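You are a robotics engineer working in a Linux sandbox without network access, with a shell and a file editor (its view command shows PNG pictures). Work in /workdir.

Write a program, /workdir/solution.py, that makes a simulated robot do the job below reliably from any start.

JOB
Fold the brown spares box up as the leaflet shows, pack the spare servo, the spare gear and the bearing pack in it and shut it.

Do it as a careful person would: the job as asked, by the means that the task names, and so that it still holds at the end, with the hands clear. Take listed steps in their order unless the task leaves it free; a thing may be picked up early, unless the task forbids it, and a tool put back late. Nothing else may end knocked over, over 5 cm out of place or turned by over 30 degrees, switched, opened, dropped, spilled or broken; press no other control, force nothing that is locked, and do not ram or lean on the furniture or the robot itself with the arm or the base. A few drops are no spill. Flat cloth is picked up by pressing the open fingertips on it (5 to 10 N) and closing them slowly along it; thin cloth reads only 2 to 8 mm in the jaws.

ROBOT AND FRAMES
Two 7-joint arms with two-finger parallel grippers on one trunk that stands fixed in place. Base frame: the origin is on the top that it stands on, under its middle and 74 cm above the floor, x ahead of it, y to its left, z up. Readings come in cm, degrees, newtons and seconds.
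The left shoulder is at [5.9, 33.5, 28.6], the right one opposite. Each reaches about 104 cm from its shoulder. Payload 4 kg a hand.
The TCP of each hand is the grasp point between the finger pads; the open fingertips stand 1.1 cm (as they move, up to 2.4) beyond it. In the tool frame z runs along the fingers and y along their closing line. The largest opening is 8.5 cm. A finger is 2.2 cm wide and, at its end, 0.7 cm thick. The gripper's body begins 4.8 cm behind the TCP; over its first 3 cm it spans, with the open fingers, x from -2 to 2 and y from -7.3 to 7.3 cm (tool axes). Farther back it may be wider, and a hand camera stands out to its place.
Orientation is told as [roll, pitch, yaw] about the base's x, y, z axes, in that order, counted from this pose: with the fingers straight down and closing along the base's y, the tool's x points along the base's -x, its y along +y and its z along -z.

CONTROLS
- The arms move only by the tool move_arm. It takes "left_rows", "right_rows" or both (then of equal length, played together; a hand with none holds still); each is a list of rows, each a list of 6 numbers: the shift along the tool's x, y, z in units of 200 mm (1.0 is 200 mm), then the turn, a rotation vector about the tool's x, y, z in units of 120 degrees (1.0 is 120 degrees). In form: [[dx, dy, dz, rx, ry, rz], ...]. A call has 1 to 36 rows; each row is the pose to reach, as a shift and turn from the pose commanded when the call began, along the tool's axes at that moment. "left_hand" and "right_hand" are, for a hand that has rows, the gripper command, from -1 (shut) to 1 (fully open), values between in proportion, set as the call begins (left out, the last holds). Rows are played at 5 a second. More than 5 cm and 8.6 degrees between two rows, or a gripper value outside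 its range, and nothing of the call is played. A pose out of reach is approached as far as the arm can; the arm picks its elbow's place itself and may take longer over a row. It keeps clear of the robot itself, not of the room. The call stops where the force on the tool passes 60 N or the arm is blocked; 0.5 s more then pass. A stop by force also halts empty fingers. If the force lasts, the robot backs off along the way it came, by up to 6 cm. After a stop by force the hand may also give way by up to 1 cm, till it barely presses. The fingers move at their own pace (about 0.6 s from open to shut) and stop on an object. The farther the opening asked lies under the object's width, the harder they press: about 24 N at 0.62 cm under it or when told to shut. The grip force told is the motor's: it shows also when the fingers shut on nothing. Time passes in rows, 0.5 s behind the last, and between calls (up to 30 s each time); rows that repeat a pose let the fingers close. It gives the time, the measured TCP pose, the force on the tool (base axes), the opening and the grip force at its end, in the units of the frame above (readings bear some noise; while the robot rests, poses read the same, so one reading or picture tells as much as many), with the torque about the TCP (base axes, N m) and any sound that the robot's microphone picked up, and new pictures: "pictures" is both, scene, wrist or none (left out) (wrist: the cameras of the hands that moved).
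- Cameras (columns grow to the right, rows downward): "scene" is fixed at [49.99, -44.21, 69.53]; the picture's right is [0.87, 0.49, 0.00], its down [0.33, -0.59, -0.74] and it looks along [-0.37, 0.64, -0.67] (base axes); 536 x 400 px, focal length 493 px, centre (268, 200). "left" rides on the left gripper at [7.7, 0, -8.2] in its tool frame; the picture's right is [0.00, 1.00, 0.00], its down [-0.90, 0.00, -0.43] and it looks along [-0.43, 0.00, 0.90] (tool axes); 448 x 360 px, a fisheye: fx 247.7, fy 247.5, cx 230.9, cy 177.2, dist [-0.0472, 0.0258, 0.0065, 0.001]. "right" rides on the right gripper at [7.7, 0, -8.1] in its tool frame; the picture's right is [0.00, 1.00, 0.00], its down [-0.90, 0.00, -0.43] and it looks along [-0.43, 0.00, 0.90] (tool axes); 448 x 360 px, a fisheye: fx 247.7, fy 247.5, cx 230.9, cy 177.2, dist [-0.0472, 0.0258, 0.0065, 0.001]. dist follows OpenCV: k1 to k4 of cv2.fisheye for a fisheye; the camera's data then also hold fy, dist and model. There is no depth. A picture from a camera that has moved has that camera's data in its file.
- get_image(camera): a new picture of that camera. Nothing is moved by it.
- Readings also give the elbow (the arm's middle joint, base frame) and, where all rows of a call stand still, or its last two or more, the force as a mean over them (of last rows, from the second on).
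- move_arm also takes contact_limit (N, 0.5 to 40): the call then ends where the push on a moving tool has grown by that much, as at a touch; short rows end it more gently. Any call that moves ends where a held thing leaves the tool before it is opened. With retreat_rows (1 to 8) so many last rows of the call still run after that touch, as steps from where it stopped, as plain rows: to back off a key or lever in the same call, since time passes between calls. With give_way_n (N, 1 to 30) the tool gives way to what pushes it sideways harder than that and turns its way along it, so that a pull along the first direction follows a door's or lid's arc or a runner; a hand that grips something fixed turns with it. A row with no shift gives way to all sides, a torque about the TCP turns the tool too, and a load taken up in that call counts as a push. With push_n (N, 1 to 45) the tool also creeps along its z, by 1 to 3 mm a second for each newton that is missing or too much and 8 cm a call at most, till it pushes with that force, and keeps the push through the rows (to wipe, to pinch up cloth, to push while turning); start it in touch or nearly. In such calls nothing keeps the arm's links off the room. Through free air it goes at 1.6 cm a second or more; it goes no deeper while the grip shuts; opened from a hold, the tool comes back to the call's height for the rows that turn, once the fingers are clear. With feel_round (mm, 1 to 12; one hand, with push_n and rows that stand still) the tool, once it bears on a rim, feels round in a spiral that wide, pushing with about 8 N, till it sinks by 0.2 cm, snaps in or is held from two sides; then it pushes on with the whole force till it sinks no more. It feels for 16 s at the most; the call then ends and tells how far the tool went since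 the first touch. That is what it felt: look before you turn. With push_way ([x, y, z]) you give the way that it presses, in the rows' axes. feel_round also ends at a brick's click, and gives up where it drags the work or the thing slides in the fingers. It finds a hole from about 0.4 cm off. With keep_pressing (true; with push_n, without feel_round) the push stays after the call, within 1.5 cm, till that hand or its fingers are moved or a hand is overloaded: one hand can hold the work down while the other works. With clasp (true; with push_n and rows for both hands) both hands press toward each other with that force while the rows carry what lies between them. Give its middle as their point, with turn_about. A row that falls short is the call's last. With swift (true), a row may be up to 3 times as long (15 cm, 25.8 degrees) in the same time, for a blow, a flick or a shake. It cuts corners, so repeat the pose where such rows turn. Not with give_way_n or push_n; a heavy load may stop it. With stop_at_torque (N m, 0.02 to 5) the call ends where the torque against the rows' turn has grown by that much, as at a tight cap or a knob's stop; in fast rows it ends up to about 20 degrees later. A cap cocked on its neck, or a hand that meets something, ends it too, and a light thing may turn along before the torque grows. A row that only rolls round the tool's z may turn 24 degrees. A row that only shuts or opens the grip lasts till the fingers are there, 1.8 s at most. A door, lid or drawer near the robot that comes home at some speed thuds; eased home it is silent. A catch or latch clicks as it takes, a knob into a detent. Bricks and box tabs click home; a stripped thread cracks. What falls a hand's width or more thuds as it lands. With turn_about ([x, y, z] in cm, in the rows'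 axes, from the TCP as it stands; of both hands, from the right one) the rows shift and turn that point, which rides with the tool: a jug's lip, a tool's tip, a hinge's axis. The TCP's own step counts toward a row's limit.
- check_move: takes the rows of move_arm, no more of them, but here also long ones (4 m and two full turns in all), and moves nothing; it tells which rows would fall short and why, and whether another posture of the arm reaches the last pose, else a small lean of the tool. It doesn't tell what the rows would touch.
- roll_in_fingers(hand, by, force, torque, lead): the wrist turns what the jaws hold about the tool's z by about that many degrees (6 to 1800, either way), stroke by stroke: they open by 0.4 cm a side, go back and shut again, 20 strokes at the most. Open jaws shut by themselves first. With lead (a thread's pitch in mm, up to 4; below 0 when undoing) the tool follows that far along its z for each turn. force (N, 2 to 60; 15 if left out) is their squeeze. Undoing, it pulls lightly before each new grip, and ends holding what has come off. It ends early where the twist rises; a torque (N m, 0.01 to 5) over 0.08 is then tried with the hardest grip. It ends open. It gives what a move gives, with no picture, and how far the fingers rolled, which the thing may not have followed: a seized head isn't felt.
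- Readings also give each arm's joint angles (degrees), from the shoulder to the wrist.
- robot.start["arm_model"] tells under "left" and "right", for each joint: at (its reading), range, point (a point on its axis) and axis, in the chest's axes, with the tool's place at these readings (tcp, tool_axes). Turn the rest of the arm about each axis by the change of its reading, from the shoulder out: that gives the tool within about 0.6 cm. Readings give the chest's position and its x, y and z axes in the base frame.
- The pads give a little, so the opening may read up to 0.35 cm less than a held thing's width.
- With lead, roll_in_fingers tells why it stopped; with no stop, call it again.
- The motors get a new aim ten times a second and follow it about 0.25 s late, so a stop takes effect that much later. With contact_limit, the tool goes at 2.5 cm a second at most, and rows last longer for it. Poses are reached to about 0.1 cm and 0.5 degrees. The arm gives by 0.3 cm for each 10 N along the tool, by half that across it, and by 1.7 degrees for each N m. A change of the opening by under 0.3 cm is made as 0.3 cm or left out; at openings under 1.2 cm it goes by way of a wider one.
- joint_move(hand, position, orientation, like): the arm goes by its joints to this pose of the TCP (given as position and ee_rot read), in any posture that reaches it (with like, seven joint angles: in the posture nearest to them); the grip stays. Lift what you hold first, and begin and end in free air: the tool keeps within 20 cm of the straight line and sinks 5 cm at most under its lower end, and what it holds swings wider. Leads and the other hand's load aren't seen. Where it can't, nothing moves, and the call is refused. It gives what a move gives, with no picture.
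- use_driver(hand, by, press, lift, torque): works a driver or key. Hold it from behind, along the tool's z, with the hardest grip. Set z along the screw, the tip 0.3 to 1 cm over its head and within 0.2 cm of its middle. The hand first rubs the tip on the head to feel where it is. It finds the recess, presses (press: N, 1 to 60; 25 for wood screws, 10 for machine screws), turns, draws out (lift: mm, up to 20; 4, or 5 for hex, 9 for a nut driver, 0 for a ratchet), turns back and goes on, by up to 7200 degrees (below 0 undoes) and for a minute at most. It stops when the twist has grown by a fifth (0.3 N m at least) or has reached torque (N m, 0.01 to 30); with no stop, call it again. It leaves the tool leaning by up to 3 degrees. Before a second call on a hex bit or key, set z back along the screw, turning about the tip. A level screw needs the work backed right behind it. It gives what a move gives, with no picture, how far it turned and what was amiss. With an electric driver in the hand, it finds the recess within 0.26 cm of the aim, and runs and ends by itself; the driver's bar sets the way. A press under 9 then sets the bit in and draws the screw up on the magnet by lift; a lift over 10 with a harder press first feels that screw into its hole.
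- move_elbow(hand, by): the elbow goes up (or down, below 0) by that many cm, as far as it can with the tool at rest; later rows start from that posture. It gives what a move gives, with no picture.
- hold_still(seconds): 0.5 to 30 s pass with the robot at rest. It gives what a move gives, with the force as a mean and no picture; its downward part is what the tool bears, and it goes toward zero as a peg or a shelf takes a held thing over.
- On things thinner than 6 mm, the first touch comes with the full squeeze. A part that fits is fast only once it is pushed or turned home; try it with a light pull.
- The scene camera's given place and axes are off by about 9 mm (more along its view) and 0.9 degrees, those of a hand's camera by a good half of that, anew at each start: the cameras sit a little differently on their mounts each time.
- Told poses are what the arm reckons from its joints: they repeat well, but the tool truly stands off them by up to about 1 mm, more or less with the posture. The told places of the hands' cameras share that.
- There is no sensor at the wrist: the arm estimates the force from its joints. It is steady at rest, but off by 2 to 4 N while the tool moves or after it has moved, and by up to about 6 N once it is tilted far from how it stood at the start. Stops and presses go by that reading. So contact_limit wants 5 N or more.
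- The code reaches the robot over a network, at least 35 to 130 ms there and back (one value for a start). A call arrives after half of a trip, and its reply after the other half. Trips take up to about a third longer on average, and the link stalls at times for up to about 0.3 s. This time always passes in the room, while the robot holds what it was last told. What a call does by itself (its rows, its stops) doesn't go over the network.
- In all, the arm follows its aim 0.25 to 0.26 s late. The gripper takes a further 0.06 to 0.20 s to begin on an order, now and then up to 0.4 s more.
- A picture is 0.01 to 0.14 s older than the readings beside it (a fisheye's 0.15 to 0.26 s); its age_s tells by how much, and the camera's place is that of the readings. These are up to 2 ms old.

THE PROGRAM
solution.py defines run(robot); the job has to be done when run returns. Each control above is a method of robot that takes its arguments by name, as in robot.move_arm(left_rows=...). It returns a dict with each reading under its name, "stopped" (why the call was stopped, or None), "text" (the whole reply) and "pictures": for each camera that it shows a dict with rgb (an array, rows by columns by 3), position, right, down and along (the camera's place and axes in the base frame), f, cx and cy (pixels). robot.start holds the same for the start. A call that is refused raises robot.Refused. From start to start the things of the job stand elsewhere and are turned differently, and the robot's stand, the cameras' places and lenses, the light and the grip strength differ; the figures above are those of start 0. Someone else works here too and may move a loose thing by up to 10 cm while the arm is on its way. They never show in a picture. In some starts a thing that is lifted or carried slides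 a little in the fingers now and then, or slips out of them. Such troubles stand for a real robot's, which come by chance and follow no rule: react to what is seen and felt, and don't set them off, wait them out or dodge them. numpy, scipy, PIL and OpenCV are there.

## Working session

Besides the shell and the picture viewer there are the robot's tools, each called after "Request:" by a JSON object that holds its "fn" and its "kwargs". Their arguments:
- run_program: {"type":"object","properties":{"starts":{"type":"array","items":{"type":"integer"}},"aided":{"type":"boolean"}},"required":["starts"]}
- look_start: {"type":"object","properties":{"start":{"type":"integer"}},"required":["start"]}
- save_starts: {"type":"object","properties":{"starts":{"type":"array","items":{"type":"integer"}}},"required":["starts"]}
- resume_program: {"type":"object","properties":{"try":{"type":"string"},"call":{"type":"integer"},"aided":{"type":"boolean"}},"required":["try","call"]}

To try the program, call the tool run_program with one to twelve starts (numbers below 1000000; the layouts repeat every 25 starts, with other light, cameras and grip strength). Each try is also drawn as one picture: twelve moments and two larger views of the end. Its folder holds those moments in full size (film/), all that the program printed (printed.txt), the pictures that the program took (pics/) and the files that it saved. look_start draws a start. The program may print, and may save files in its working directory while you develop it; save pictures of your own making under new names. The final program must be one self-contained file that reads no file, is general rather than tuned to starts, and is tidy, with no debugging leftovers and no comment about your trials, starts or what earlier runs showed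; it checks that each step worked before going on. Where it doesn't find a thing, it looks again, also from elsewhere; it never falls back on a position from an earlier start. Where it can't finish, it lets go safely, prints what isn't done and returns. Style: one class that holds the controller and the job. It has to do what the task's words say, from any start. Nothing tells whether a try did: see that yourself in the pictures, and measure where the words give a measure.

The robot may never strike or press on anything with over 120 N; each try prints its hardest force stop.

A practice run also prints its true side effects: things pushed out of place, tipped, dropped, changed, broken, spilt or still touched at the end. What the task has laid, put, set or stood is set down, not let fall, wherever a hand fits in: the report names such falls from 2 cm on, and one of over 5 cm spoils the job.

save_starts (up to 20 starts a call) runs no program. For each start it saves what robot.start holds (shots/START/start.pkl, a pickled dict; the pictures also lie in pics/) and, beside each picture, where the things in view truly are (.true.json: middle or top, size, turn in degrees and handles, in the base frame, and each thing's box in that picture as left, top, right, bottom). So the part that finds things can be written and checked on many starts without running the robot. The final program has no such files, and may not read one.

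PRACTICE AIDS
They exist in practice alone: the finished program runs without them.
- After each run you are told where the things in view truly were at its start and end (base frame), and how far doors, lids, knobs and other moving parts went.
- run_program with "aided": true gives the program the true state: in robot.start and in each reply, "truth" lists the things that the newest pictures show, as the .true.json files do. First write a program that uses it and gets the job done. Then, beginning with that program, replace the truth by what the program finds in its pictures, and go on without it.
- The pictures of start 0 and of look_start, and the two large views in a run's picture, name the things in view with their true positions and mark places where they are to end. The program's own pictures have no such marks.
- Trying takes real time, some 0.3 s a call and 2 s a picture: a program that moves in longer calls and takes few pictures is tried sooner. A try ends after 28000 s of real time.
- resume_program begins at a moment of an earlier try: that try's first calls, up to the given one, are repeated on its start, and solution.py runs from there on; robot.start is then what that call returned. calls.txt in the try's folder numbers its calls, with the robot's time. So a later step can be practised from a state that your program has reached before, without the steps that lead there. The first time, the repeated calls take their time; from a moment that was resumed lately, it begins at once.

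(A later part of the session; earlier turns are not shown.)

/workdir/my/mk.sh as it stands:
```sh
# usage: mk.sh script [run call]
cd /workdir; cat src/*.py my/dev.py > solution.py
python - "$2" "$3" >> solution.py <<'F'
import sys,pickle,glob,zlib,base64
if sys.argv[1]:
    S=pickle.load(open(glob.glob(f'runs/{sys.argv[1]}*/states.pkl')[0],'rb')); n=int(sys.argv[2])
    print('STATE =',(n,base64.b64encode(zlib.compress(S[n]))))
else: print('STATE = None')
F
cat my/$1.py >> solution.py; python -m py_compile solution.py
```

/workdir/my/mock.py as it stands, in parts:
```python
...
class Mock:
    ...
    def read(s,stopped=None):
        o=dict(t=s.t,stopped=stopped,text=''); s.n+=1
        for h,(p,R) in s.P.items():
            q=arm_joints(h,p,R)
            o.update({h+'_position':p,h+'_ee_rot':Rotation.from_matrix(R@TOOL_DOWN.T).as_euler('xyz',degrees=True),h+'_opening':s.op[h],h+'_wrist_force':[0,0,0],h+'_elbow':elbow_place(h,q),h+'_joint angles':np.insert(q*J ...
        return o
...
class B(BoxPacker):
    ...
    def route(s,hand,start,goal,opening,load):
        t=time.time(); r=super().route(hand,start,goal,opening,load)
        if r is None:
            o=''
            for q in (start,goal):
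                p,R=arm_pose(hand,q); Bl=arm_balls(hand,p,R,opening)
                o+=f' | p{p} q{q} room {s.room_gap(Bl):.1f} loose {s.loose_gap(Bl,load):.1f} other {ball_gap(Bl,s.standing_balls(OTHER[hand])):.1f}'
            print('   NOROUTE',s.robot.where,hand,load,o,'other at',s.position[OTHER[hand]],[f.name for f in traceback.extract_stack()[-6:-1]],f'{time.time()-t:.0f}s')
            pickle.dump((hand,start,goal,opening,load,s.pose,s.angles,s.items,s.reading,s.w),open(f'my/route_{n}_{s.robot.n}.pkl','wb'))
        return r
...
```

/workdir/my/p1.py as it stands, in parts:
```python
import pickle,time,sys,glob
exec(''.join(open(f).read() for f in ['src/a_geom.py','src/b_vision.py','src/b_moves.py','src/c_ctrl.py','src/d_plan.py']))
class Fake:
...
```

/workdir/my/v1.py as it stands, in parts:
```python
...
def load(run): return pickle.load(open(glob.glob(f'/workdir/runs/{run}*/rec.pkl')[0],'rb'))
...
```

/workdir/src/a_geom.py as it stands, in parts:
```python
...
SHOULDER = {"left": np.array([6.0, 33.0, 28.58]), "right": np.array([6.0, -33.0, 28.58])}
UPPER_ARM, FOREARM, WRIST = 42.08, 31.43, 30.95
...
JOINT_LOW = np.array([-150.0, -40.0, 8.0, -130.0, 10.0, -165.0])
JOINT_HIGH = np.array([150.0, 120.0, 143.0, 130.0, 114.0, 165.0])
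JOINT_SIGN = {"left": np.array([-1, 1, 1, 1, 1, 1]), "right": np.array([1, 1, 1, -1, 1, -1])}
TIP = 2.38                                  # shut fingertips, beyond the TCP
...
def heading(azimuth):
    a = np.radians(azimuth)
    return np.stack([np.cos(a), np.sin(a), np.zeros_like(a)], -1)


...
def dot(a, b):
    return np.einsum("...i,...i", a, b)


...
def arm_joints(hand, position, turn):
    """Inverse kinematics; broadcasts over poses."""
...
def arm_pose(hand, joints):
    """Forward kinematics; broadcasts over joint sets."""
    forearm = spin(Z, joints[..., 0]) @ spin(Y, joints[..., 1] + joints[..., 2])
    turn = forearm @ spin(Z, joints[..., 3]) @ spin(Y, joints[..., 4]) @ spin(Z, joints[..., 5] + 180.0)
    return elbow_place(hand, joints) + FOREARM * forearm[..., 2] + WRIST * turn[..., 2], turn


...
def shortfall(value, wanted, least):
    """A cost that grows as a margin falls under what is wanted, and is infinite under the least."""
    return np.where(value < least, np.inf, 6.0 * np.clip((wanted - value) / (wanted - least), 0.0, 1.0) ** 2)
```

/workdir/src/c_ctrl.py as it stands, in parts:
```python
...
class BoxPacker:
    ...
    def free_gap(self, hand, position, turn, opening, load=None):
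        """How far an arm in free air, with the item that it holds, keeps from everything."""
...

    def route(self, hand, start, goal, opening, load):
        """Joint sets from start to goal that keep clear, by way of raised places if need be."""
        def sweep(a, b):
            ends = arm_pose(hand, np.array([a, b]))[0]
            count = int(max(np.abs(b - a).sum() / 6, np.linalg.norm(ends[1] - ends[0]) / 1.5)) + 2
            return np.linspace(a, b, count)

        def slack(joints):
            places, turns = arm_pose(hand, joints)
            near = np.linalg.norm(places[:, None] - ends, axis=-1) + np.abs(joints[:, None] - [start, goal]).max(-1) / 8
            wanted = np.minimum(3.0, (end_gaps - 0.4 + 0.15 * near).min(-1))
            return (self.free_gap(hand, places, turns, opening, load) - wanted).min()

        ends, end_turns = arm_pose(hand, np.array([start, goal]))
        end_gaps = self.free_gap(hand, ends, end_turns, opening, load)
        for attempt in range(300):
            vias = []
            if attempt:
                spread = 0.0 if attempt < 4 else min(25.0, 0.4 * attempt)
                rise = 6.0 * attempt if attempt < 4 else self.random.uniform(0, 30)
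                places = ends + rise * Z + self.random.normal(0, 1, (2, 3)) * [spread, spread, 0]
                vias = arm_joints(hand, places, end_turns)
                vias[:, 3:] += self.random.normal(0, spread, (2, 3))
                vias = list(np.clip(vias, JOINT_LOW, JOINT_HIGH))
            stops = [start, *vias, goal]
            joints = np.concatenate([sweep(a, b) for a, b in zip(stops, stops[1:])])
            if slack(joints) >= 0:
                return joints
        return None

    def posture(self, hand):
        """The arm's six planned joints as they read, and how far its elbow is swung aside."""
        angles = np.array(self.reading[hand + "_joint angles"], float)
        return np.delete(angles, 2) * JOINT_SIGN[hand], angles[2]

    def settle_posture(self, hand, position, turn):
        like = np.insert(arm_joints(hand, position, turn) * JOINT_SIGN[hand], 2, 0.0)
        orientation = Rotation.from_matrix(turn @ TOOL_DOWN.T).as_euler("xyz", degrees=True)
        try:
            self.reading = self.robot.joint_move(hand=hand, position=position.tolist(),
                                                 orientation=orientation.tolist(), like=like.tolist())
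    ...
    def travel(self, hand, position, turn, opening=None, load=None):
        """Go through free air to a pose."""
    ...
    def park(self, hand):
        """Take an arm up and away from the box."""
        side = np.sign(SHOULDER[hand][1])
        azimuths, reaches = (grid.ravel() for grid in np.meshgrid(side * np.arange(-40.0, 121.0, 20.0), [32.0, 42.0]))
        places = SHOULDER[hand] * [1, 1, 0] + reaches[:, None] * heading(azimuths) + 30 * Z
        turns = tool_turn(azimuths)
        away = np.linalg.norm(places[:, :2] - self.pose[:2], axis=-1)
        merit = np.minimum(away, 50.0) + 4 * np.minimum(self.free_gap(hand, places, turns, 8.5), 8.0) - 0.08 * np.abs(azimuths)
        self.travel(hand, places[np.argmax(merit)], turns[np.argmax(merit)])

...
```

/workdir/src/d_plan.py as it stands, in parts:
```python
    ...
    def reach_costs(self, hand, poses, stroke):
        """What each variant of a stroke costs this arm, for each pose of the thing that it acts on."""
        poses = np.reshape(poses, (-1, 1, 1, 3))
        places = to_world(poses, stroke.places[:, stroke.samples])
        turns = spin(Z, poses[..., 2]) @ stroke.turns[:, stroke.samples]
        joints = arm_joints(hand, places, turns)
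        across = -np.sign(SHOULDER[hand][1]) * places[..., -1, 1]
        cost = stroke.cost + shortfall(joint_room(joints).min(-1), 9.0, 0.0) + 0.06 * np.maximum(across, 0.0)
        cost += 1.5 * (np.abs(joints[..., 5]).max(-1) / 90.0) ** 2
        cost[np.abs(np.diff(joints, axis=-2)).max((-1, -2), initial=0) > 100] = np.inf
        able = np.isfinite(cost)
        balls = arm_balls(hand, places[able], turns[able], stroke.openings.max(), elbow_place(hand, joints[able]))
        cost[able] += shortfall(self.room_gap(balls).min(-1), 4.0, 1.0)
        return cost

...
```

```bash
cd /workdir; python - <<'E'
def sub(f,a,b):
    s=open(f).read(); assert s.count(a)==1,(f,a,s.count(a)); open(f,'w').write(s.replace(a,b))
s=open('src/c_ctrl.py').read(); i=s.index('    def route(self'); j=s.index('    def posture(self')
open('src/c_ctrl.py','w').write(s[:i]+'''    def route(self, hand, start, goal, opening, load):
        """Joint sets from start to goal that keep clear of everything, or None."""
        def clear_part(a, b):
            """The joint sets on the way from a to b, up to the first that comes too close."""
            joints = np.linspace(a, b, int(np.abs(b - a) @ JOINT_LEVER / 1.5) + 2)
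            places, turns = arm_pose(hand, joints)
            near = np.linalg.norm(places[:, None] - ends, axis=-1) + np.abs(joints[:, None] - [start, goal]).max(-1) / 8
            wanted = np.minimum(3.0, (end_gaps - 0.4 + 0.15 * near).min(-1))
            wrist = dot(places - WRIST * turns[..., 2] - SHOULDER[hand], heading(joints[:, 0]))
            clear = (self.free_gap(hand, places, turns, opening, load) >= wanted) & (wrist > np.minimum(near.min(-1), 12.0))
            return joints[:len(joints) if clear.all() else np.argmin(clear)]

        def joined(a, b):
            part = clear_part(a, b)
            return len(part) and np.allclose(part[-1], b)

        def nearest(tree, joints):
            return tree[np.argmin(np.abs([way[-1] for way in tree] - joints) @ JOINT_LEVER)]

        ends, end_turns = arm_pose(hand, np.array([start, goal]))
        end_gaps = self.free_gap(hand, ends, end_turns, opening, load)
        trees, stops = ([[start]], [[goal]]), [start, goal]
        for attempt in range(2500):
            if attempt == 0 and joined(start, goal):
                break
            side = attempt % 2
            if attempt < 8 or self.random.random() < 0.4:
                offset = self.random.normal(0, min(attempt // 8, 8), 3) + (5.0 + 6.0 * (attempt // 2 % 4)) * Z
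                target = arm_joints(hand, ends[side] + offset, end_turns[side])
            else:
                low, high = np.sort([start, goal], 0) + np.outer([-1, 1], [30, 60, 60, 30, 40, 30])
                target = self.random.uniform(low, high)
            way = nearest(trees[side], target)
            part = clear_part(way[-1], np.clip(target, JOINT_LOW + 3, JOINT_HIGH - 3))
            if len(part) > 2:
                trees[side].append([*way, part[-2]])
                halves = [nearest(tree, part[-2]) for tree in trees]
                if joined(halves[0][-1], halves[1][-1]):
                    stops = halves[0] + halves[1][::-1]
                    break
        else:
            return None
        joints = [start]
        while len(stops) > 1:
            stops = stops[next((n for n in range(len(stops) - 1, 1, -1) if joined(stops[0], stops[n])), 1):]
            joints += list(np.linspace(joints[-1], stops[0], int(np.abs(stops[0] - joints[-1]) @ JOINT_LEVER / 1.5) + 2)[1:])
        return np.array(joints)

'''+s[j:])
sub('src/a_geom.py','''JOINT_SIGN =''','''JOINT_LEVER = np.array([0.8, 0.9, 0.7, 0.4, 0.5, 0.25])    # about how far a degree of each moves the hand
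JOINT_SIGN =''')
sub('src/d_plan.py','''        cost += 1.5 * (np.abs(joints[..., 5]).max(-1) / 90.0) ** 2
''','''        cost += 1.5 * (np.abs(joints[..., 5]).max(-1) / 90.0) ** 2
        cost += 0.2 * np.maximum((-np.sign(SHOULDER[hand][1]) * joints[..., 0]).max(-1) - 95.0, 0.0)
''')
sub('src/c_ctrl.py','''        merit = np.minimum(away, 50.0) + 4 * np.minimum(self.free_gap(hand, places, turns, 8.5), 8.0) - 0.08 * np.abs(azimuths)
        self.travel(hand, places[np.argmax(merit)], turns[np.argmax(merit)])''','''        cost = 5.0 * shortfall(self.free_gap(hand, places, turns, 8.5), 4.0, 1.0) - np.minimum(away, 50.0) + 0.08 * np.abs(azimuths)
        self.travel(hand, places[np.argmin(cost)], turns[np.argmin(cost)])''')
E
sed -i "s/        if r is None:/        if r is not None and time.time()-t>2: print('   slow route',round(time.time()-t),len(r))\n        if r is None:/" my/mock.py
rm -f my/route_*; (python my/mock.py 1 3 6 0 > my/o1.txt 2>&1 &  python my/mock.py 7 14 16 5 > my/o2.txt 2>&1; wait); cat my/o1.txt my/o2.txt | cut -c1-420
```

```text
   slow route 3 230
1 ok t=916 calls=408 cpu=19 parks=4 tows=3 cal=7  servo[ 5. 15.]->r[ 2. 14.] gear[19. 13.]->r[ 38. -50.] servo[ 2. 14.]->r[26. 23.] gear[ 38. -50.]->r[33. 23.] pack[ 18. -59.]->r[33. 17.]
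   WARN wall top right joint -2 4 gap 7.7 room 3.9 ['fold_next', 'latch_inner_wall', 'shift', 'follow', 'play']
   WARN wall top right joint -2 4 gap 7.6 room 3.9 ['fold_next', 'latch_inner_wall', 'shift', 'follow', 'play']
   WARN wall top right joint -3 4 gap 7.6 room 3.7 ['fold_next', 'latch_inner_wall', 'shift', 'follow', 'play']
   WARN wall top right joint -4 4 gap 7.8 room 3.7 ['fold_next', 'fold_next', 'latch_inner_wall', 'follow', 'play']
   WARN wall top right joint -3 4 gap 8.3 room 4.0 ['fold_next', 'fold_next', 'latch_inner_wall', 'follow', 'play']
   WARN wall top right joint -2 4 gap 6.9 room 3.9 ['fold_next', 'latch_inner_wall', 'shift', 'follow', 'play']
3 ok t=934 calls=416 cpu=19 parks=8 tows=4 cal=7  servo[  6. -22.]->r[-10. -34.] gear[ 18. -19.]->l[  2. -18.] servo[-10. -34.]->r[ 18. -21.] gear[  2. -18.]->l[ 23. -17.] pack[19. 55.]->l[ 27. -23.]
   slow route 4 275
6 ok t=1006 calls=446 cpu=21 parks=5 tows=6 cal=7  servo[24. 17.]->r[ 38. -42.] gear[7. 9.]->r[ 30. -50.] pack[ 22. -44.]->r[ 22. -58.] servo[ 38. -42.]->r[40. 24.] gear[ 30. -50.]->r[33. 26.] pack[ 22. -58.]->r[35. 32.]
   WARN wall top right joint -2 4 gap 7.7 room 3.9 ['fold_next', 'latch_inner_wall', 'shift', 'follow', 'play']
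   WARN wall top right joint -2 4 gap 7.7 room 3.9 ['fold_next', 'latch_inner_wall', 'shift', 'follow', 'play']
   WARN wall top right joint -3 4 gap 7.6 room 3.9 ['fold_next', 'latch_inner_wall', 'shift', 'follow', 'play']
   WARN wall top right joint -3 4 gap 7.6 room 3.7 ['fold_next', 'latch_inner_wall', 'shift', 'follow', 'play']
   WARN wall top right joint -4 4 gap 7.8 room 3.7 ['fold_next', 'fold_next', 'latch_inner_wall', 'follow', 'play']
   WARN wall top right joint -3 4 gap 8.3 room 4.0 ['fold_next', 'fold_next', 'latch_inner_wall', 'follow', 'play']
   WARN wall top right joint -3 4 gap 6.9 room 3.9 ['fold_next', 'latch_inner_wall', 'shift', 'follow', 'play']
0 ok t=929 calls=408 cpu=17 parks=10 tows=4 cal=7  servo[ 17. -14.]->l[ -6. -14.] servo[ -6. -14.]->l[ 17. -20.] gear[  4. -12.]->l[ 22. -16.] pack[18. 61.]->l[ 26. -21.]
   slow route 4 201
7 ok t=960 calls=423 cpu=22 parks=9 tows=4 cal=7  servo[ 27. -15.]->l[ -2. -18.] gear[ 12. -16.]->l[-18.  58.] servo[ -2. -18.]->l[ 18. -21.] gear[-18.  58.]->l[ 23. -17.] pack[20. 58.]->l[ 27. -22.]
14 ok t=889 calls=407 cpu=9 parks=8 tows=3 cal=7  servo[48. 51.]->l[46. 66.] gear[25. 58.]->l[58. 62.] servo[46. 66.]->l[29. 33.] gear[58. 62.]->l[35. 32.] pack[  3. -10.]->l[34. 25.]
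16 ok t=854 calls=415 cpu=12 parks=6 tows=3 cal=7  servo[32. 63.]->l[42. 70.] gear[47. 58.]->l[50. 62.] pack[13.  8.]->r[-6. 14.] servo[42. 70.]->l[36. 29.] gear[50. 62.]->l[38. 35.] pack[-6. 14.]->r[44. 34.]
5 ok t=892 calls=408 cpu=23 parks=9 tows=3 cal=7  servo[33. 15.]->r[ 2. 14.] gear[11. 25.]->r[ 26. -46.] servo[ 2. 14.]->r[43. 19.] gear[ 26. -46.]->r[36. 19.] pack[ 23. -56.]->r[36. 26.]
```

```bash
cd /workdir; sh my/mk.sh jv
```

```text
(no output)
```

Request:
{"fn": "run_program", "kwargs": {"starts": [1,0,14], "aided": true}}

```text
start 1: the program ran to its end; ended at 342 s after 211 calls; force stops 0; side effects: spares box front is still touched; spares box left front ear is still touched; picture: runs/066_start1/film.png
truly, at the start (base frame, cm): brown spares box middle [15.4, -15.1, 0.2], turned 167.0 degrees; spare servo middle [4.7, 15.0, 1.0], turned 163.0 degrees; brown spares box inside top [15.4, -15.2, 0.3], turned 167.0 degrees; spare gear middle [18.8, 12.7, 1.0], turned 46.0 degrees; bearing pack middle [18.5, -58.9, 1.1], turned -152.0 degrees; box leaflet middle [46.6, -17.8, 13.3], turned -85.0 degrees; brown spares box left front ear middle [29.4, -7.7, 0.2], turned to -0.0 degrees (shut 90.0, open 0.0); brown spares box inner wall middle [18.8, 0.1, 0.2], turned to 0.0 degrees (shut 90.0, open 0.0); brown spares box wall top middle [18.2, -2.6, 0.2], turned to -0.0 degrees (shut 90.0, open 0.0); brown spares box left side middle [27.2, -17.7, 0.2], turned to 0.0 degrees (shut 90.0, open 0.0); brown spares box front wall middle [17.6, -5.2, 0.2], turned to -0.0 degrees (shut 90.0, open 0.0); brown spares box left lid wing middle [21.8, -36.9, 0.2], turned to 0.0 degrees (shut 90.0, open 0.0); brown spares box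 left back ear middle [25.0, -27.5, 0.2], turned to 0.0 degrees (shut 90.0, open 0.0); brown spares box right front ear middle [5.9, -2.4, 0.2], turned to -0.0 degrees (shut 90.0, open 0.0); brown spares box back wall middle [13.2, -24.9, 0.2], turned to -0.0 degrees (shut 90.0, open 0.0)
truly, at the end (base frame, cm): brown spares box middle [16.2, 15.9, 4.3], turned -104.0 degrees; spare servo middle [-3.3, 25.7, 1.0], turned -133.0 degrees; brown spares box inside top [16.3, 15.8, 4.4], turned -104.0 degrees; spare gear middle [38.2, -50.0, 1.0], turned -75.0 degrees; bearing pack middle [18.5, -58.9, 1.1], turned -152.0 degrees; brown spares box left front ear middle [11.9, 30.1, 7.5], turned to -78.6 degrees (shut 90.0, open 0.0); brown spares box left side middle [18.9, 25.5, 6.7], turned to 80.6 degrees (shut 90.0, open 0.0); box leaflet middle [50.7, -10.9, 13.3], turned -103.0 degrees; brown spares box left back ear middle [28.5, 23.1, 5.1], turned to 0.8 degrees (shut 90.0, open 0.0); brown spares box front wall middle [6.7, 18.2, 4.5], turned to -32.7 degrees (shut 90.0, open 0.0); brown spares box wall top middle [4.2, 18.8, 3.5], turned to -1.2 degrees (shut 90.0, open 0.0); brown spares box inner wall middle [1.9, 19.4, 2.3], turned to -1.3 degrees (shut 90.0, open 0.0); brown spares box back wall middle [25.8, 13.5, 2.7], turned to 1.2 degrees (shut 90.0, open 0.0); brown spares box left lid wing middle [38.0, 21.9, 1.6], turned to 0.1 degrees (shut 90.0, open 0.0); brown spares box right front ear middle [3.5, 6.5, 5.8], turned to 0.1 degrees (shut 90.0, open 0.0); brown spares box right lid wing middle [32.7, 0.5, 1.3], turned to 0.1 degrees (shut 90.0, open 0.0)
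truly, parts that move: brown spares box left front ear turns from 90 (shut) to 0 (open) degrees: -0 at the start, -78.6 to -0 on the way, -78.6 at the end; brown spares box inner wall turns from 90 (shut) to 0 (open) degrees: 0 at the start, -1.8 to 0 on the way, -1.3 at the end; brown spares box wall top turns from 90 (shut) to 0 (open) degrees: -0 at the start, -2.9 to -0 on the way, -1.2 at the end; brown spares box left side turns from 90 (shut) to 0 (open) degrees: 0 at the start, 0 to 140.3 on the way, 80.6 at the end; brown spares box front wall turns from 90 (shut) to 0 (open) degrees: -0 at the start, -58.8 to 0.2 on the way, -32.7 at the end; brown spares box left lid wing turns from 90 (shut) to 0 (open) degrees: 0 at the start, 0 to 0.1 on the way, 0.1 at the end; brown spares box left back ear turns from 90 (shut) to 0 (open) degrees: 0 at the start, -12.1 to 1.2 on the way, 0.8 at the end; brown spares box right front ear turns from 90 (shut) to 0 (open) degrees: -0 at the start, -0 to 0.2 on the way, 0.1 at the end
plan [ 15. -15. 167.] 13s  | [ 14. -18. 167.] ls:6 | [ 30.  21. 317.] rs:8 rbe:1 lbe:5 rfe:3 lfe:4 iw:1 fw:3 wt:7 lf:4 llw:7 rlw:7 bw:4 lid:5
  carry 31 spare servo [  5.  15. -21.] -> [  2.4  13.9 -61.1] True ([2.0, 14.0, 1.0], 0)
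  carry 50 spare gear [19. 12.  0.] -> [ 38.1 -50.    0. ] True ([38.2, -50.0, 1.0], 0)
  tow 65 [ 15. -15. 167.] -> [ 13.8 -18.7 167.6] goal [ 14. -18. 167.]
== 94 left side t=164
  look 121 [ 13.8 -18.7 167. ] err [0.1, -0.06, 0.39]  {'ls': (85, 84)} 
== 121 right side t=216
    134 SHORT left hand out of reach, approached as far as the arm can: row 1 (row 1: the arm can't take that pose from this posture; short by 0.0 cm and 3.0 degrees)
  tow 140 [ 14. -19. 167.] -> [  14.5   -6.9 -106.9] goal [ 30.  21. 317.]
    150 SHORT left hand out of reach, approached as far as the arm can: row 1 (row 1: the arm can't take that pose from this posture; short by 0.0 cm and 4.0 degrees)
  tow 156 [  14.   -7. -107.] -> [  15.3   -0.8 -117.7] goal [ 30.  21. 317.]
  tow 172 [  15.   -1. -118.] -> [  19.6   13.1 -137.4] goal [ 30.  21. 317.]
    193 STOP stopped in row 3 (left hand): the held thing left the tool; the commanded pose is now the measured one
UNFINISHED the box was lost from sight 211
  File "solution.py", line 1848, in <lambda>
    old = getattr(BoxPacker, name); setattr(BoxPacker, name, lambda s, *a, **k: fn(old, s, *a, **k))
                                                                                ~~^^^^^^^^^^^^^^^^^
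  File "solution.py", line 1859, in _look
    old(s, outcome); info = ''
    ~~~^^^^^^^^^^^^
  File "solution.py", line 1522, in look
    raise Unfinished("the box was lost from sight")

t=342 calls=211 real=173

start 0: the program ran to its end; ended at 892 s after 527 calls; force stops 1, the hardest at 60 N; side effects: none; picture: runs/066_start0/film.png
truly, at the start (base frame, cm): brown spares box middle [15.9, 13.5, 0.2], turned 9.0 degrees; spare servo middle [16.8, -14.1, 1.0], turned -32.0 degrees; brown spares box inside top [15.9, 13.7, 0.3], turned 9.0 degrees; spare gear middle [4.2, -11.8, 1.0], turned -132.0 degrees; bearing pack middle [17.8, 60.9, 1.1], turned -113.0 degrees; brown spares box right front ear middle [29.4, 5.3, 0.2], turned to -0.0 degrees (shut 90.0, open 0.0); brown spares box right side middle [27.8, 15.4, 0.2], turned to 0.0 degrees (shut 90.0, open 0.0); brown spares box right back ear middle [26.3, 25.3, 0.2], turned to 0.0 degrees (shut 90.0, open 0.0); brown spares box front wall middle [17.5, 3.6, 0.2], turned to -0.0 degrees (shut 90.0, open 0.0); brown spares box wall top middle [17.9, 0.9, 0.2], turned to -0.0 degrees (shut 90.0, open 0.0); brown spares box inner wall middle [18.3, -1.8, 0.2], turned to 0.0 degrees (shut 90.0, open 0.0); brown spares box right lid wing middle [23.7, 34.9, 0.2], turned to 0.0 degrees (shut 90.0, open 0.0); brown spares box lid flap middle [11.5, 41.9, 0.2], turned to 0.0 degrees (shut 90.0, open 0.0); brown spares box back wall middle [14.3, 23.5, 0.2], turned to -0.0 degrees (shut 90.0, open 0.0); brown spares box lid middle [12.9, 32.9, 0.2], turned to 0.0 degrees (shut 90.0, open 0.0)
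truly, at the end (base frame, cm): brown spares box middle [23.5, -1.2, 0.2], turned 8.0 degrees; spare servo middle [-6.0, -14.0, 1.0], turned -1.0 degrees; brown spares box inside top [23.5, -1.0, 0.3], turned 8.0 degrees; bearing pack middle [17.8, 60.9, 1.1], turned -113.0 degrees; brown spares box inner wall middle [25.1, -12.0, 6.9], turned to 34.9 degrees (shut 90.0, open 0.0); brown spares box wall top middle [25.1, -11.8, 4.3], turned to 2.3 degrees (shut 90.0, open 0.0); brown spares box right back ear middle [29.9, 7.0, 3.1], turned to 92.3 degrees (shut 90.0, open 0.0); brown spares box left back ear middle [15.1, 4.9, 3.1], turned to 91.5 degrees (shut 90.0, open 0.0); brown spares box back wall middle [22.1, 8.8, 0.2], turned to 0.0 degrees (shut 90.0, open 0.0); brown spares box front wall middle [24.9, -10.2, 2.1], turned to 53.2 degrees (shut 90.0, open 0.0); brown spares box right side middle [33.6, 0.3, 2.5], turned to 78.1 degrees (shut 90.0, open 0.0); brown spares box left side middle [13.5, -2.7, 2.5], turned to 77.9 degrees (shut 90.0, open 0.0); brown spares box left front ear middle [17.4, -10.1, 3.1], turned to 78.7 degrees (shut 90.0, open 0.0); brown spares box right front ear middle [31.8, -7.2, 3.1], turned to 93.4 degrees (shut 90.0, open 0.0); brown spares box lid middle [20.7, 18.2, 0.2], turned to -0.0 degrees (shut 90.0, open 0.0); brown spares box right lid wing middle [31.5, 20.1, 0.2], turned to 0.4 degrees (shut 90.0, open 0.0)
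truly, parts that move: brown spares box right front ear turns from 90 (shut) to 0 (open) degrees: -0 at the start, -13.1 to 156.3 on the way, 93.4 at the end; brown spares box right side turns from 90 (shut) to 0 (open) degrees: 0 at the start, 0 to 140.8 on the way, 78.1 at the end; brown spares box right back ear turns from 90 (shut) to 0 (open) degrees: 0 at the start, -13 to 154.9 on the way, 92.3 at the end; brown spares box front wall turns from 90 (shut) to 0 (open) degrees: -0 at the start, -10.4 to 96.6 on the way, 53.2 at the end; brown spares box wall top turns from 90 (shut) to 0 (open) degrees: -0 at the start, -0.5 to 12.2 on the way, 2.3 at the end; brown spares box inner wall turns from 90 (shut) to 0 (open) degrees: 0 at the start, 0 to 117.7 on the way, 34.9 at the end; brown spares box right lid wing turns from 90 (shut) to 0 (open) degrees: 0 at the start, 0 to 0.4 on the way, 0.4 at the end; brown spares box lid flap turns from 90 (shut) to 0 (open) degrees: 0 at the start, 0 to 0 on the way, -0 at the end
7, 47), 'iw': (37, 34), 'lfe': (97, 67), 'ls': (84, 66)} 
== 381 wall top t=649
  carry 431 bearing pack [ 12. -42. -11.] -> [17.7 60.9 65. ] True ([17.8, 60.9, 1.1], 0)
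    446 SHORT right hand out of reach, approached as far as the arm can: row 33 (row 33: the arm would meet the other arm; short by 0.4 cm and 0.0 degrees)
    448 SHORT right hand out of reach, approached as far as the arm can: row 1 (row 1: the arm would meet the other arm; short by 0.4 cm and 0.0 degrees)
  look 455 [23.5 -1.1  8. ] err [-0.19, -0.04, 0.61]  {'rfe': (93, 93), 'rs': (82, 78), 'fw': (54, 53), 'wt': (1, 2), 'iw': (37, 35), 'lfe': (97, 77), 'ls': (84, 75)} 
== 455 wall top t=790
    470 SHORT right hand out of reach, approached as far as the arm can: row 29 (row 29: the arm would meet the other arm; short by 0.3 cm and 0.0 degrees)
    472 SHORT right hand out of reach, approached as far as the arm can: row 2 (row 2: the arm would meet the other arm; short by 0.7 cm and 0.0 degrees)
  look 479 [23.5 -1.2  8. ] err [-0.17, 0.0, 0.52]  {'rfe': (93, 94), 'rs': (82, 78), 'fw': (54, 53), 'wt': (0, 2), 'iw': (38, 35), 'lfe': (97, 78), 'ls': (84, 78)} 
== 479 wall top t=824
    494 SHORT right hand out of reach, approached as far as the arm can: row 31 (row 31: the arm would meet the other arm; short by 0.3 cm and 0.0 degrees)
    496 SHORT right hand out of reach, approached as far as the arm can: row 1 (row 1: the arm would meet the other arm; short by 0.4 cm and 0.0 degrees)
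  look 503 [23.5 -1.2  8. ] err [-0.16, 0.01, 0.56]  {'rfe': (93, 93), 'rs': (82, 78), 'fw': (54, 53), 'wt': (1, 2), 'iw': (37, 35), 'lfe': (97, 79), 'ls': (84, 78)} 
== 503 wall top t=858
    518 SHORT right hand out of reach, approached as far as the arm can: row 30 (row 30: the arm would meet the other arm; short by 0.3 cm and 0.0 degrees)
    520 SHORT right hand out of reach, approached as far as the arm can: row 2 (row 2: the arm would meet the other arm; short by 0.7 cm and 0.0 degrees)
  look 527 [23.5 -1.2  8. ] err [-0.16, -0.01, 0.47]  {'rfe': (93, 93), 'rs': (82, 78), 'fw': (54, 53), 'wt': (2, 2), 'iw': (36, 35), 'lfe': (97, 79), 'ls': (84, 78)} 
UNFINISHED the wall top did not stay folded 527
  File "solution.py", line 1909, in dev_run
    try: body(b); print('FINISHED')
         ~~~~^^^
  File "solution.py", line 1801, in do_job
    self.do_steps()
    ~~~~~~~~~~~~~^^
  File "solution.py", line 1816, in do_steps
    raise Unfinished(f"the {name} did not stay folded")

t=892 calls=527 real=423

start 14: the program crashed; ended at 25 s after 11 calls; force stops 0; side effects: none; picture: runs/066_start14/film.png
truly, at the start (base frame, cm): brown spares box middle [26.5, 35.7, 0.2], turned 123.0 degrees; spare servo middle [47.8, 50.7, 1.0], turned 21.0 degrees; brown spares box inside top [26.4, 35.6, 0.3], turned 123.0 degrees; spare gear middle [25.0, 57.5, 1.0], turned -45.0 degrees; bearing pack middle [3.2, -9.8, 1.1], turned 153.0 degrees; box leaflet middle [31.5, 2.3, 13.3], turned -155.0 degrees; brown spares box inner wall middle [39.6, 44.1, 0.2], turned to 0.0 degrees (shut 90.0, open 0.0); brown spares box wall top middle [37.3, 42.6, 0.2], turned to -0.0 degrees (shut 90.0, open 0.0); brown spares box front wall middle [35.0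, 41.1, 0.2], turned to -0.0 degrees (shut 90.0, open 0.0); brown spares box right front ear middle [28.7, 51.4, 0.2], turned to -0.0 degrees (shut 90.0, open 0.0); brown spares box left side middle [33.0, 25.6, 0.2], turned to 0.0 degrees (shut 90.0, open 0.0); brown spares box left front ear middle [41.7, 31.1, 0.2], turned to -0.0 degrees (shut 90.0, open 0.0); brown spares box left back ear middle [24.6, 20.2, 0.2], turned to 0.0 degrees (shut 90.0, open 0.0); brown spares box right side middle [20.0, 45.9, 0.2], turned to 0.0 degrees (shut 90.0, open 0.0); brown spares box left lid wing middle [15.7, 15.7, 0.2], turned to 0.0 degrees (shut 90.0, open 0.0); brown spares box back wall middle [18.1, 30.3, 0.2], turned to -0.0 degrees (shut 90.0, open 0.0)
truly, at the end (base frame, cm): brown spares box middle [26.5, 35.7, 0.2], turned 123.0 degrees; spare servo middle [47.8, 50.7, 1.0], turned 21.0 degrees; brown spares box inside top [26.4, 35.6, 0.3], turned 123.0 degrees; spare gear middle [25.0, 57.5, 1.0], turned -45.0 degrees; bearing pack middle [3.2, -9.8, 1.1], turned 153.0 degrees; box leaflet middle [31.5, 2.3, 13.3], turned -155.0 degrees; brown spares box inner wall middle [39.6, 44.1, 0.2], turned to 0.0 degrees (shut 90.0, open 0.0); brown spares box wall top middle [37.3, 42.6, 0.2], turned to -0.0 degrees (shut 90.0, open 0.0)
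truly, parts that move: brown spares box inner wall turns from 90 (shut) to 0 (open) degrees: 0 at the start, 0 to 0 on the way, 0 at the end; brown spares box wall top turns from 90 (shut) to 0 (open) degrees: -0 at the start, -0 to -0 on the way, -0 at the end; brown spares box front wall turns from 90 (shut) to 0 (open) degrees: -0 at the start, -0 to -0 on the way, -0 at the end; brown spares box right front ear turns from 90 (shut) to 0 (open) degrees: -0 at the start, -0 to -0 on the way, -0 at the end; brown spares box left side turns from 90 (shut) to 0 (open) degrees: 0 at the start, 0 to 0 on the way, 0 at the end; brown spares box left front ear turns from 90 (shut) to 0 (open) degrees: -0 at the start, -0 to -0 on the way, -0 at the end; brown spares box left back ear turns from 90 (shut) to 0 (open) degrees: 0 at the start, 0 to 0 on the way, 0 at the end; brown spares box right side turns from 90 (shut) to 0 (open) degrees: 0 at the start, 0 to 0 on the way, 0 at the end
"<frozen runpy>", line 88, in _run_code
  File "solution.py", line 1924, in run
    def run(robot): dev_run(robot, BoxPacker.do_steps if STATE else BoxPacker.do_job, STATE)
                    ~~~~~~~^^^^^^^^^^^^^^^^^^^^^^^^^^^^^^^^^^^^^^^^^^^^^^^^^^^^^^^^^^^^^^^^^
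  File "solution.py", line 1909, in dev_run
    try: body(b); print('FINISHED')
         ~~~~^^^
  File "solution.py", line 1797, in do_job
    self.survey()
    ~~~~~~~~~~~^^
  File "solution.py", line 1459, in survey
    views += self.views_of(next(more, None) or self.give_up("the blank was not found"))
                           ~~~~^^^^^^^^^^^^
  File "solution.py", line 1429, in lookouts
    shots = self.peek(hand, place, 30.0, [])
  File "solution.py", line 1419, in peek
    self.go(hand, places[best, 0], turns[best, 0])
    ~~~~~~~^^^^^^^^^^^^^^^^^^^^^^^^^^^^^^^^^^^^^^^
  File "solution.py", line 1223, in go
    self.travel(hand, position, turn, opening, load)
    ~~~~~~~~~~~^^^^^^^^^^^^^^^^^^^^^^^^^^^^^^^^^^^^^
  File "solution.py", line 1189, in travel
    joints = self.route(hand, start, arm_joints(hand, position, turn), width, load)
  File "solution.py", line 1140, in route
    end_gaps = self.free_gap(hand, ends, end_turns, opening, load)
  File "solution.py", line 1117, in free_gap
    return np.min([self.room_gap(balls), self.loose_gap(balls, load), (centres[..., 2] - radii).min(-1) - 0.5,
           ~~~~~~^^^^^^^^^^^^^^^^^^^^^^^^^^^^^^^^^^^^^^^^^^^^^^^^^^^^^^^^^^^^^^^^^^^^^^^^^^^^^^^^^^^^^^^^^^^^^
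                   ball_gap(balls, self.standing_balls(OTHER[hand]))], 0)
                   ^^^^^^^^^^^^^^^^^^^^^^^^^^^^^^^^^^^^^^^^^^^^^^^^^^^^^^
    return _wrapreduction(a, np.minimum, 'min', axis, None, out,
                          keepdims=keepdims, initial=initial, where=where)
    return ufunc.reduce(obj, axis, dtype, out, **passkwargs)
           ~~~~~~~~~~~~^^^^^^^^^^^^^^^^^^^^^^^^^^^^^^^^^^^^^
ValueError: setting an array element with a sequence. The requested array has an inhomogeneous shape after 1 dimensions. The detected shape was (4,) + inhomogeneous part.
```

View /workdir/runs/066_start1/film.png

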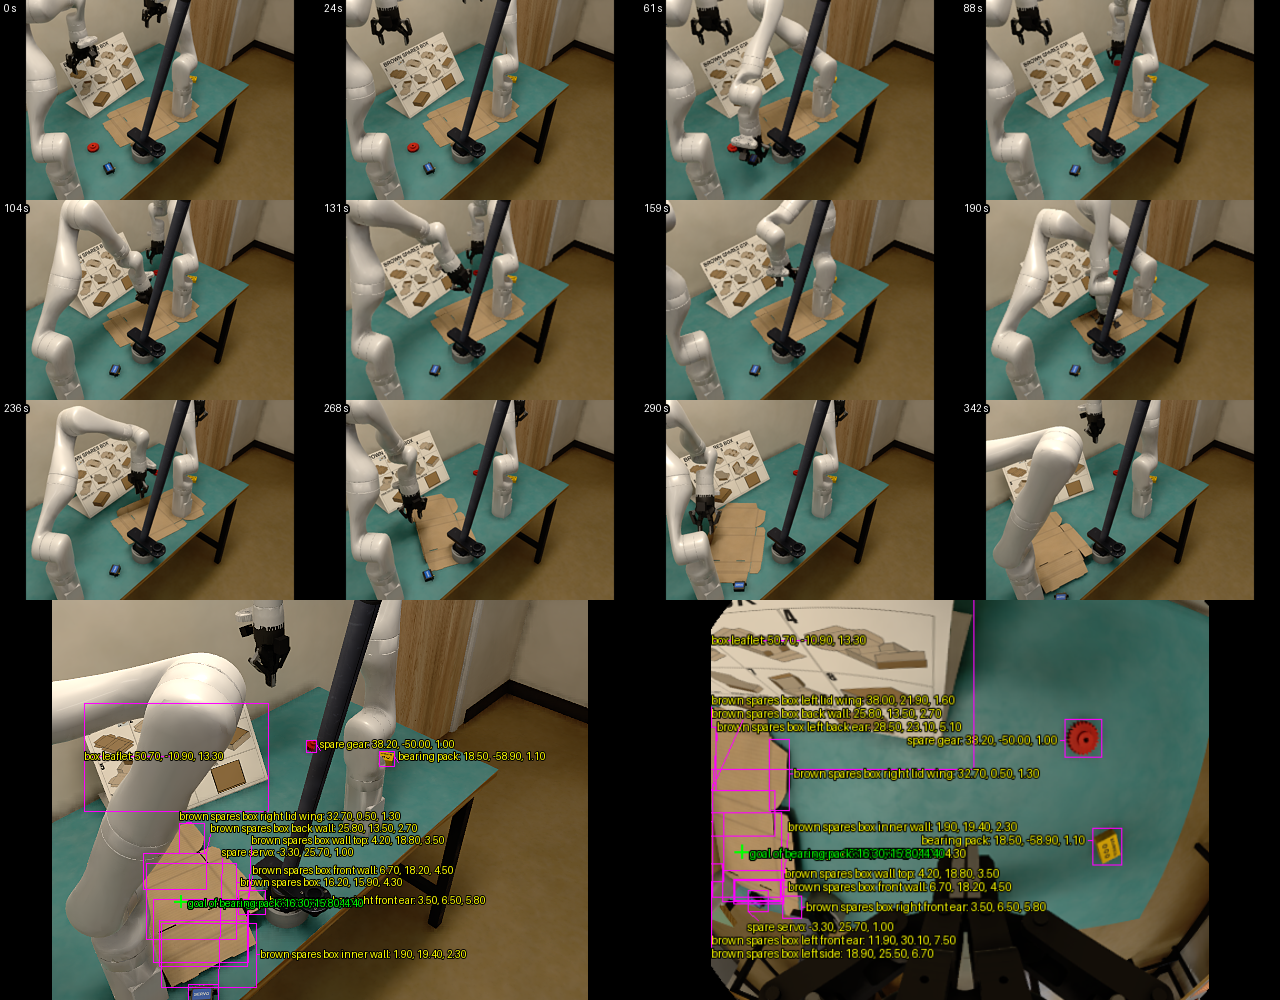

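```bash
cd /workdir; head -c 2600 runs/066_start0/printed.txt; python - <<'E'
import pickle,numpy as np
R=pickle.load(open('runs/066_start1/rec.pkl','rb'))
sh=lambda n:''.join(x[0] for x in n.split())
for r in R: print(r['n'], r['prior'][0].round(1), r['truth'][0], {sh(k):v for k,v in sorted(r['truth'][1].items()) if abs(v)>2}, [v and v['centre'][:2] for v in r['items'].values()])
E
```

```text
plan [16. 14.  9.] 12s  | [22. 15.  9.] rs:2 ls:3 rfe:2 | [23. -1.  9.] rbe:1 lfe:6 lbe:8 iw:5 fw:5 wt:7 rlw:6 llw:6 | [ 23. -28.   9.] lf:4 bw:7 | [ 23. -30.   9.] lid:10
  carry 30 spare servo [ 17. -14. -37.] -> [ -6.  -14.4  -0.1] True ([-6.0, -14.0, 1.0], 0)
  carry 51 spare gear [  4. -12.   0.] -> [-1.8 53.9  0. ] True ([-2.0, 54.0, 1.0], 0)
  tow 66 [16. 14.  9.] -> [22.3 15.4  7.6] goal [22. 15.  9.]
== 96 right side t=168
  look 122 [22.2 15.4  8. ] err [-0.0, -0.02, -0.2]  {'rs': (82, 84)} 
== 122 left side t=224
  look 150 [22.3 15.4  8. ] err [-0.13, -0.06, -0.32]  {'ls': (84, 83)} 
== 150 right front ear t=279
  look 174 [22.2 15.4  8. ] err [0.02, -0.09, -0.49]  {'rfe': (93, 94)} 
== 174 right back ear t=323
  tow 192 [22. 15.  8.] -> [23.3 -1.3  8.8] goal [23. -1.  9.]
  look 216 [23.4 -1.4  9. ] err [-0.27, 0.16, -0.78]  {'rbe': (94, 92)} 
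== 216 left front ear t=394
    230 STOP stopped in row 20 (right hand): the arm was blocked; the commanded pose is now the measured one
  look 240 [24.4 -0.7 12. ] err [-0.17, -0.01, 0.37]  {'lfe': (21, 22)} 1
== 240 left front ear t=440
  tow 256 [24. -1. 12.] -> [23.3 -1.3  8.7] goal [23. -1.  9.]
    270 STOP stopped in row 20 (right hand): the arm was blocked; the commanded pose is now the measured one
    272 STOP stopped in row 5 (right hand): the force on the tool passed its limit at 60 N (the readings are from after the stop); the commanded pose is now the me
  look 280 [24.8  2.8  6. ] err [-0.09, -0.21, 0.27]  {'lfe': (97, 24)} 1
== 280 left back ear t=500
  tow 296 [25.  3.  6.] -> [23.2 -1.2  8.5] goal [23. -1.  9.]
  look 321 [23.3 -1.1  9. ] err [-0.08, 0.01, -0.58]  {'lfe': (97, 24), 'ls': (84, 78), 'lbe': (92, 92)} 1
== 321 inner wall t=564
  look 346 [23.4 -1.1  9. ] err [-0.14, 0.03, -0.27]  {'iw': (66, 67), 'lfe': (97, 36), 'ls': (84, 67)} 1
== 346 front wall t=599
  carry 350 bearing pack [ 11. -41.  11.] -> [19.5 -7.9 75. ] True ([17.8, 60.9, 1.1], 0)
  carry 354 bearing pack [19. -8. 75.] -> [-23.2 -44.1  18.5] True ([17.8, 60.9, 1.1], 0)
  look 381 [23.4 -1.1  9. ] err [-0.19, 0.04, -0.58]  {'fw': (47, 47), 'iw': (37, 34), 'lfe': (97, 67), 'ls': (84, 66)} 
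== 381 wall top t=649
  carry 431 bearing pack [ 12. -42. -11.] -> [17.7 60.9 65. ] True ([17.8, 60.9, 1.1], 0)
    446 SHORT right hand out of reach, approached as far as the arm can: row 33 (row 33: the arm would meet the other arm; short by 0.4 cm and 0.0 degrees)
    448 SHORT right hand out of reach, approached as far as the arm can: row 1 (row 1: the arm would meet the other arm; short by 0.4 cm and 0.0 degrees)
  look 456 [ 15.5 -15.1 167.3] [ 15.4 -15.1 167. ] {} [[2.0, 14.0], [38.2, -50.0], [18.5, -58.9]]
65 [ 14.  -18.1 167.4] [ 13.8 -18.7 168. ] {} [[2.0, 14.0], [38.2, -50.0], [18.5, -58.9]]
102 [ 13.8 -18.7 167.6] [ 13.8 -18.7 168. ] {} [[2.0, 14.0], [38.2, -50.0], [18.5, -58.9]]
121 [ 13.8 -18.7 167.7] [ 13.8 -18.7 167. ] {'ls': 83.6} [[2.0, 14.0], [38.2, -50.0], [18.5, -58.9]]
130 [ 13.9 -18.8 167.4] [ 13.8 -18.7 167. ] {'ls': 83.6} [[2.0, 14.0], [38.2, -50.0], [18.5, -58.9]]
140 [ 19.2  -7.1 -81. ] [  14.4   -6.8 -107. ] {'ls': 83.7} [[2.0, 14.0], [38.2, -50.0], [18.5, -58.9]]
146 [  14.5   -6.9 -106.9] [  14.4   -6.8 -107. ] {'ls': 83.7} [[2.0, 14.0], [38.2, -50.0], [18.5, -58.9]]
156 [ 18.9  -3.  -96. ] [  15.3   -0.7 -118. ] {'ls': 83.7} [[2.3, 17.4], [38.2, -50.0], [18.5, -58.9]]
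162 [  15.3   -0.8 -117.7] [  15.3   -0.7 -118. ] {'ls': 83.7} [[2.3, 17.4], [38.2, -50.0], [18.5, -58.9]]
172 [  23.6    8.8 -102.7] [  19.6   13.3 -137. ] {'ls': 83.7} [[1.2, 22.9], [38.2, -50.0], [18.5, -58.9]]
178 [  19.6   13.1 -137.4] [  19.6   13.3 -137. ] {'ls': 83.7} [[1.2, 22.9], [38.2, -50.0], [18.5, -58.9]]
```

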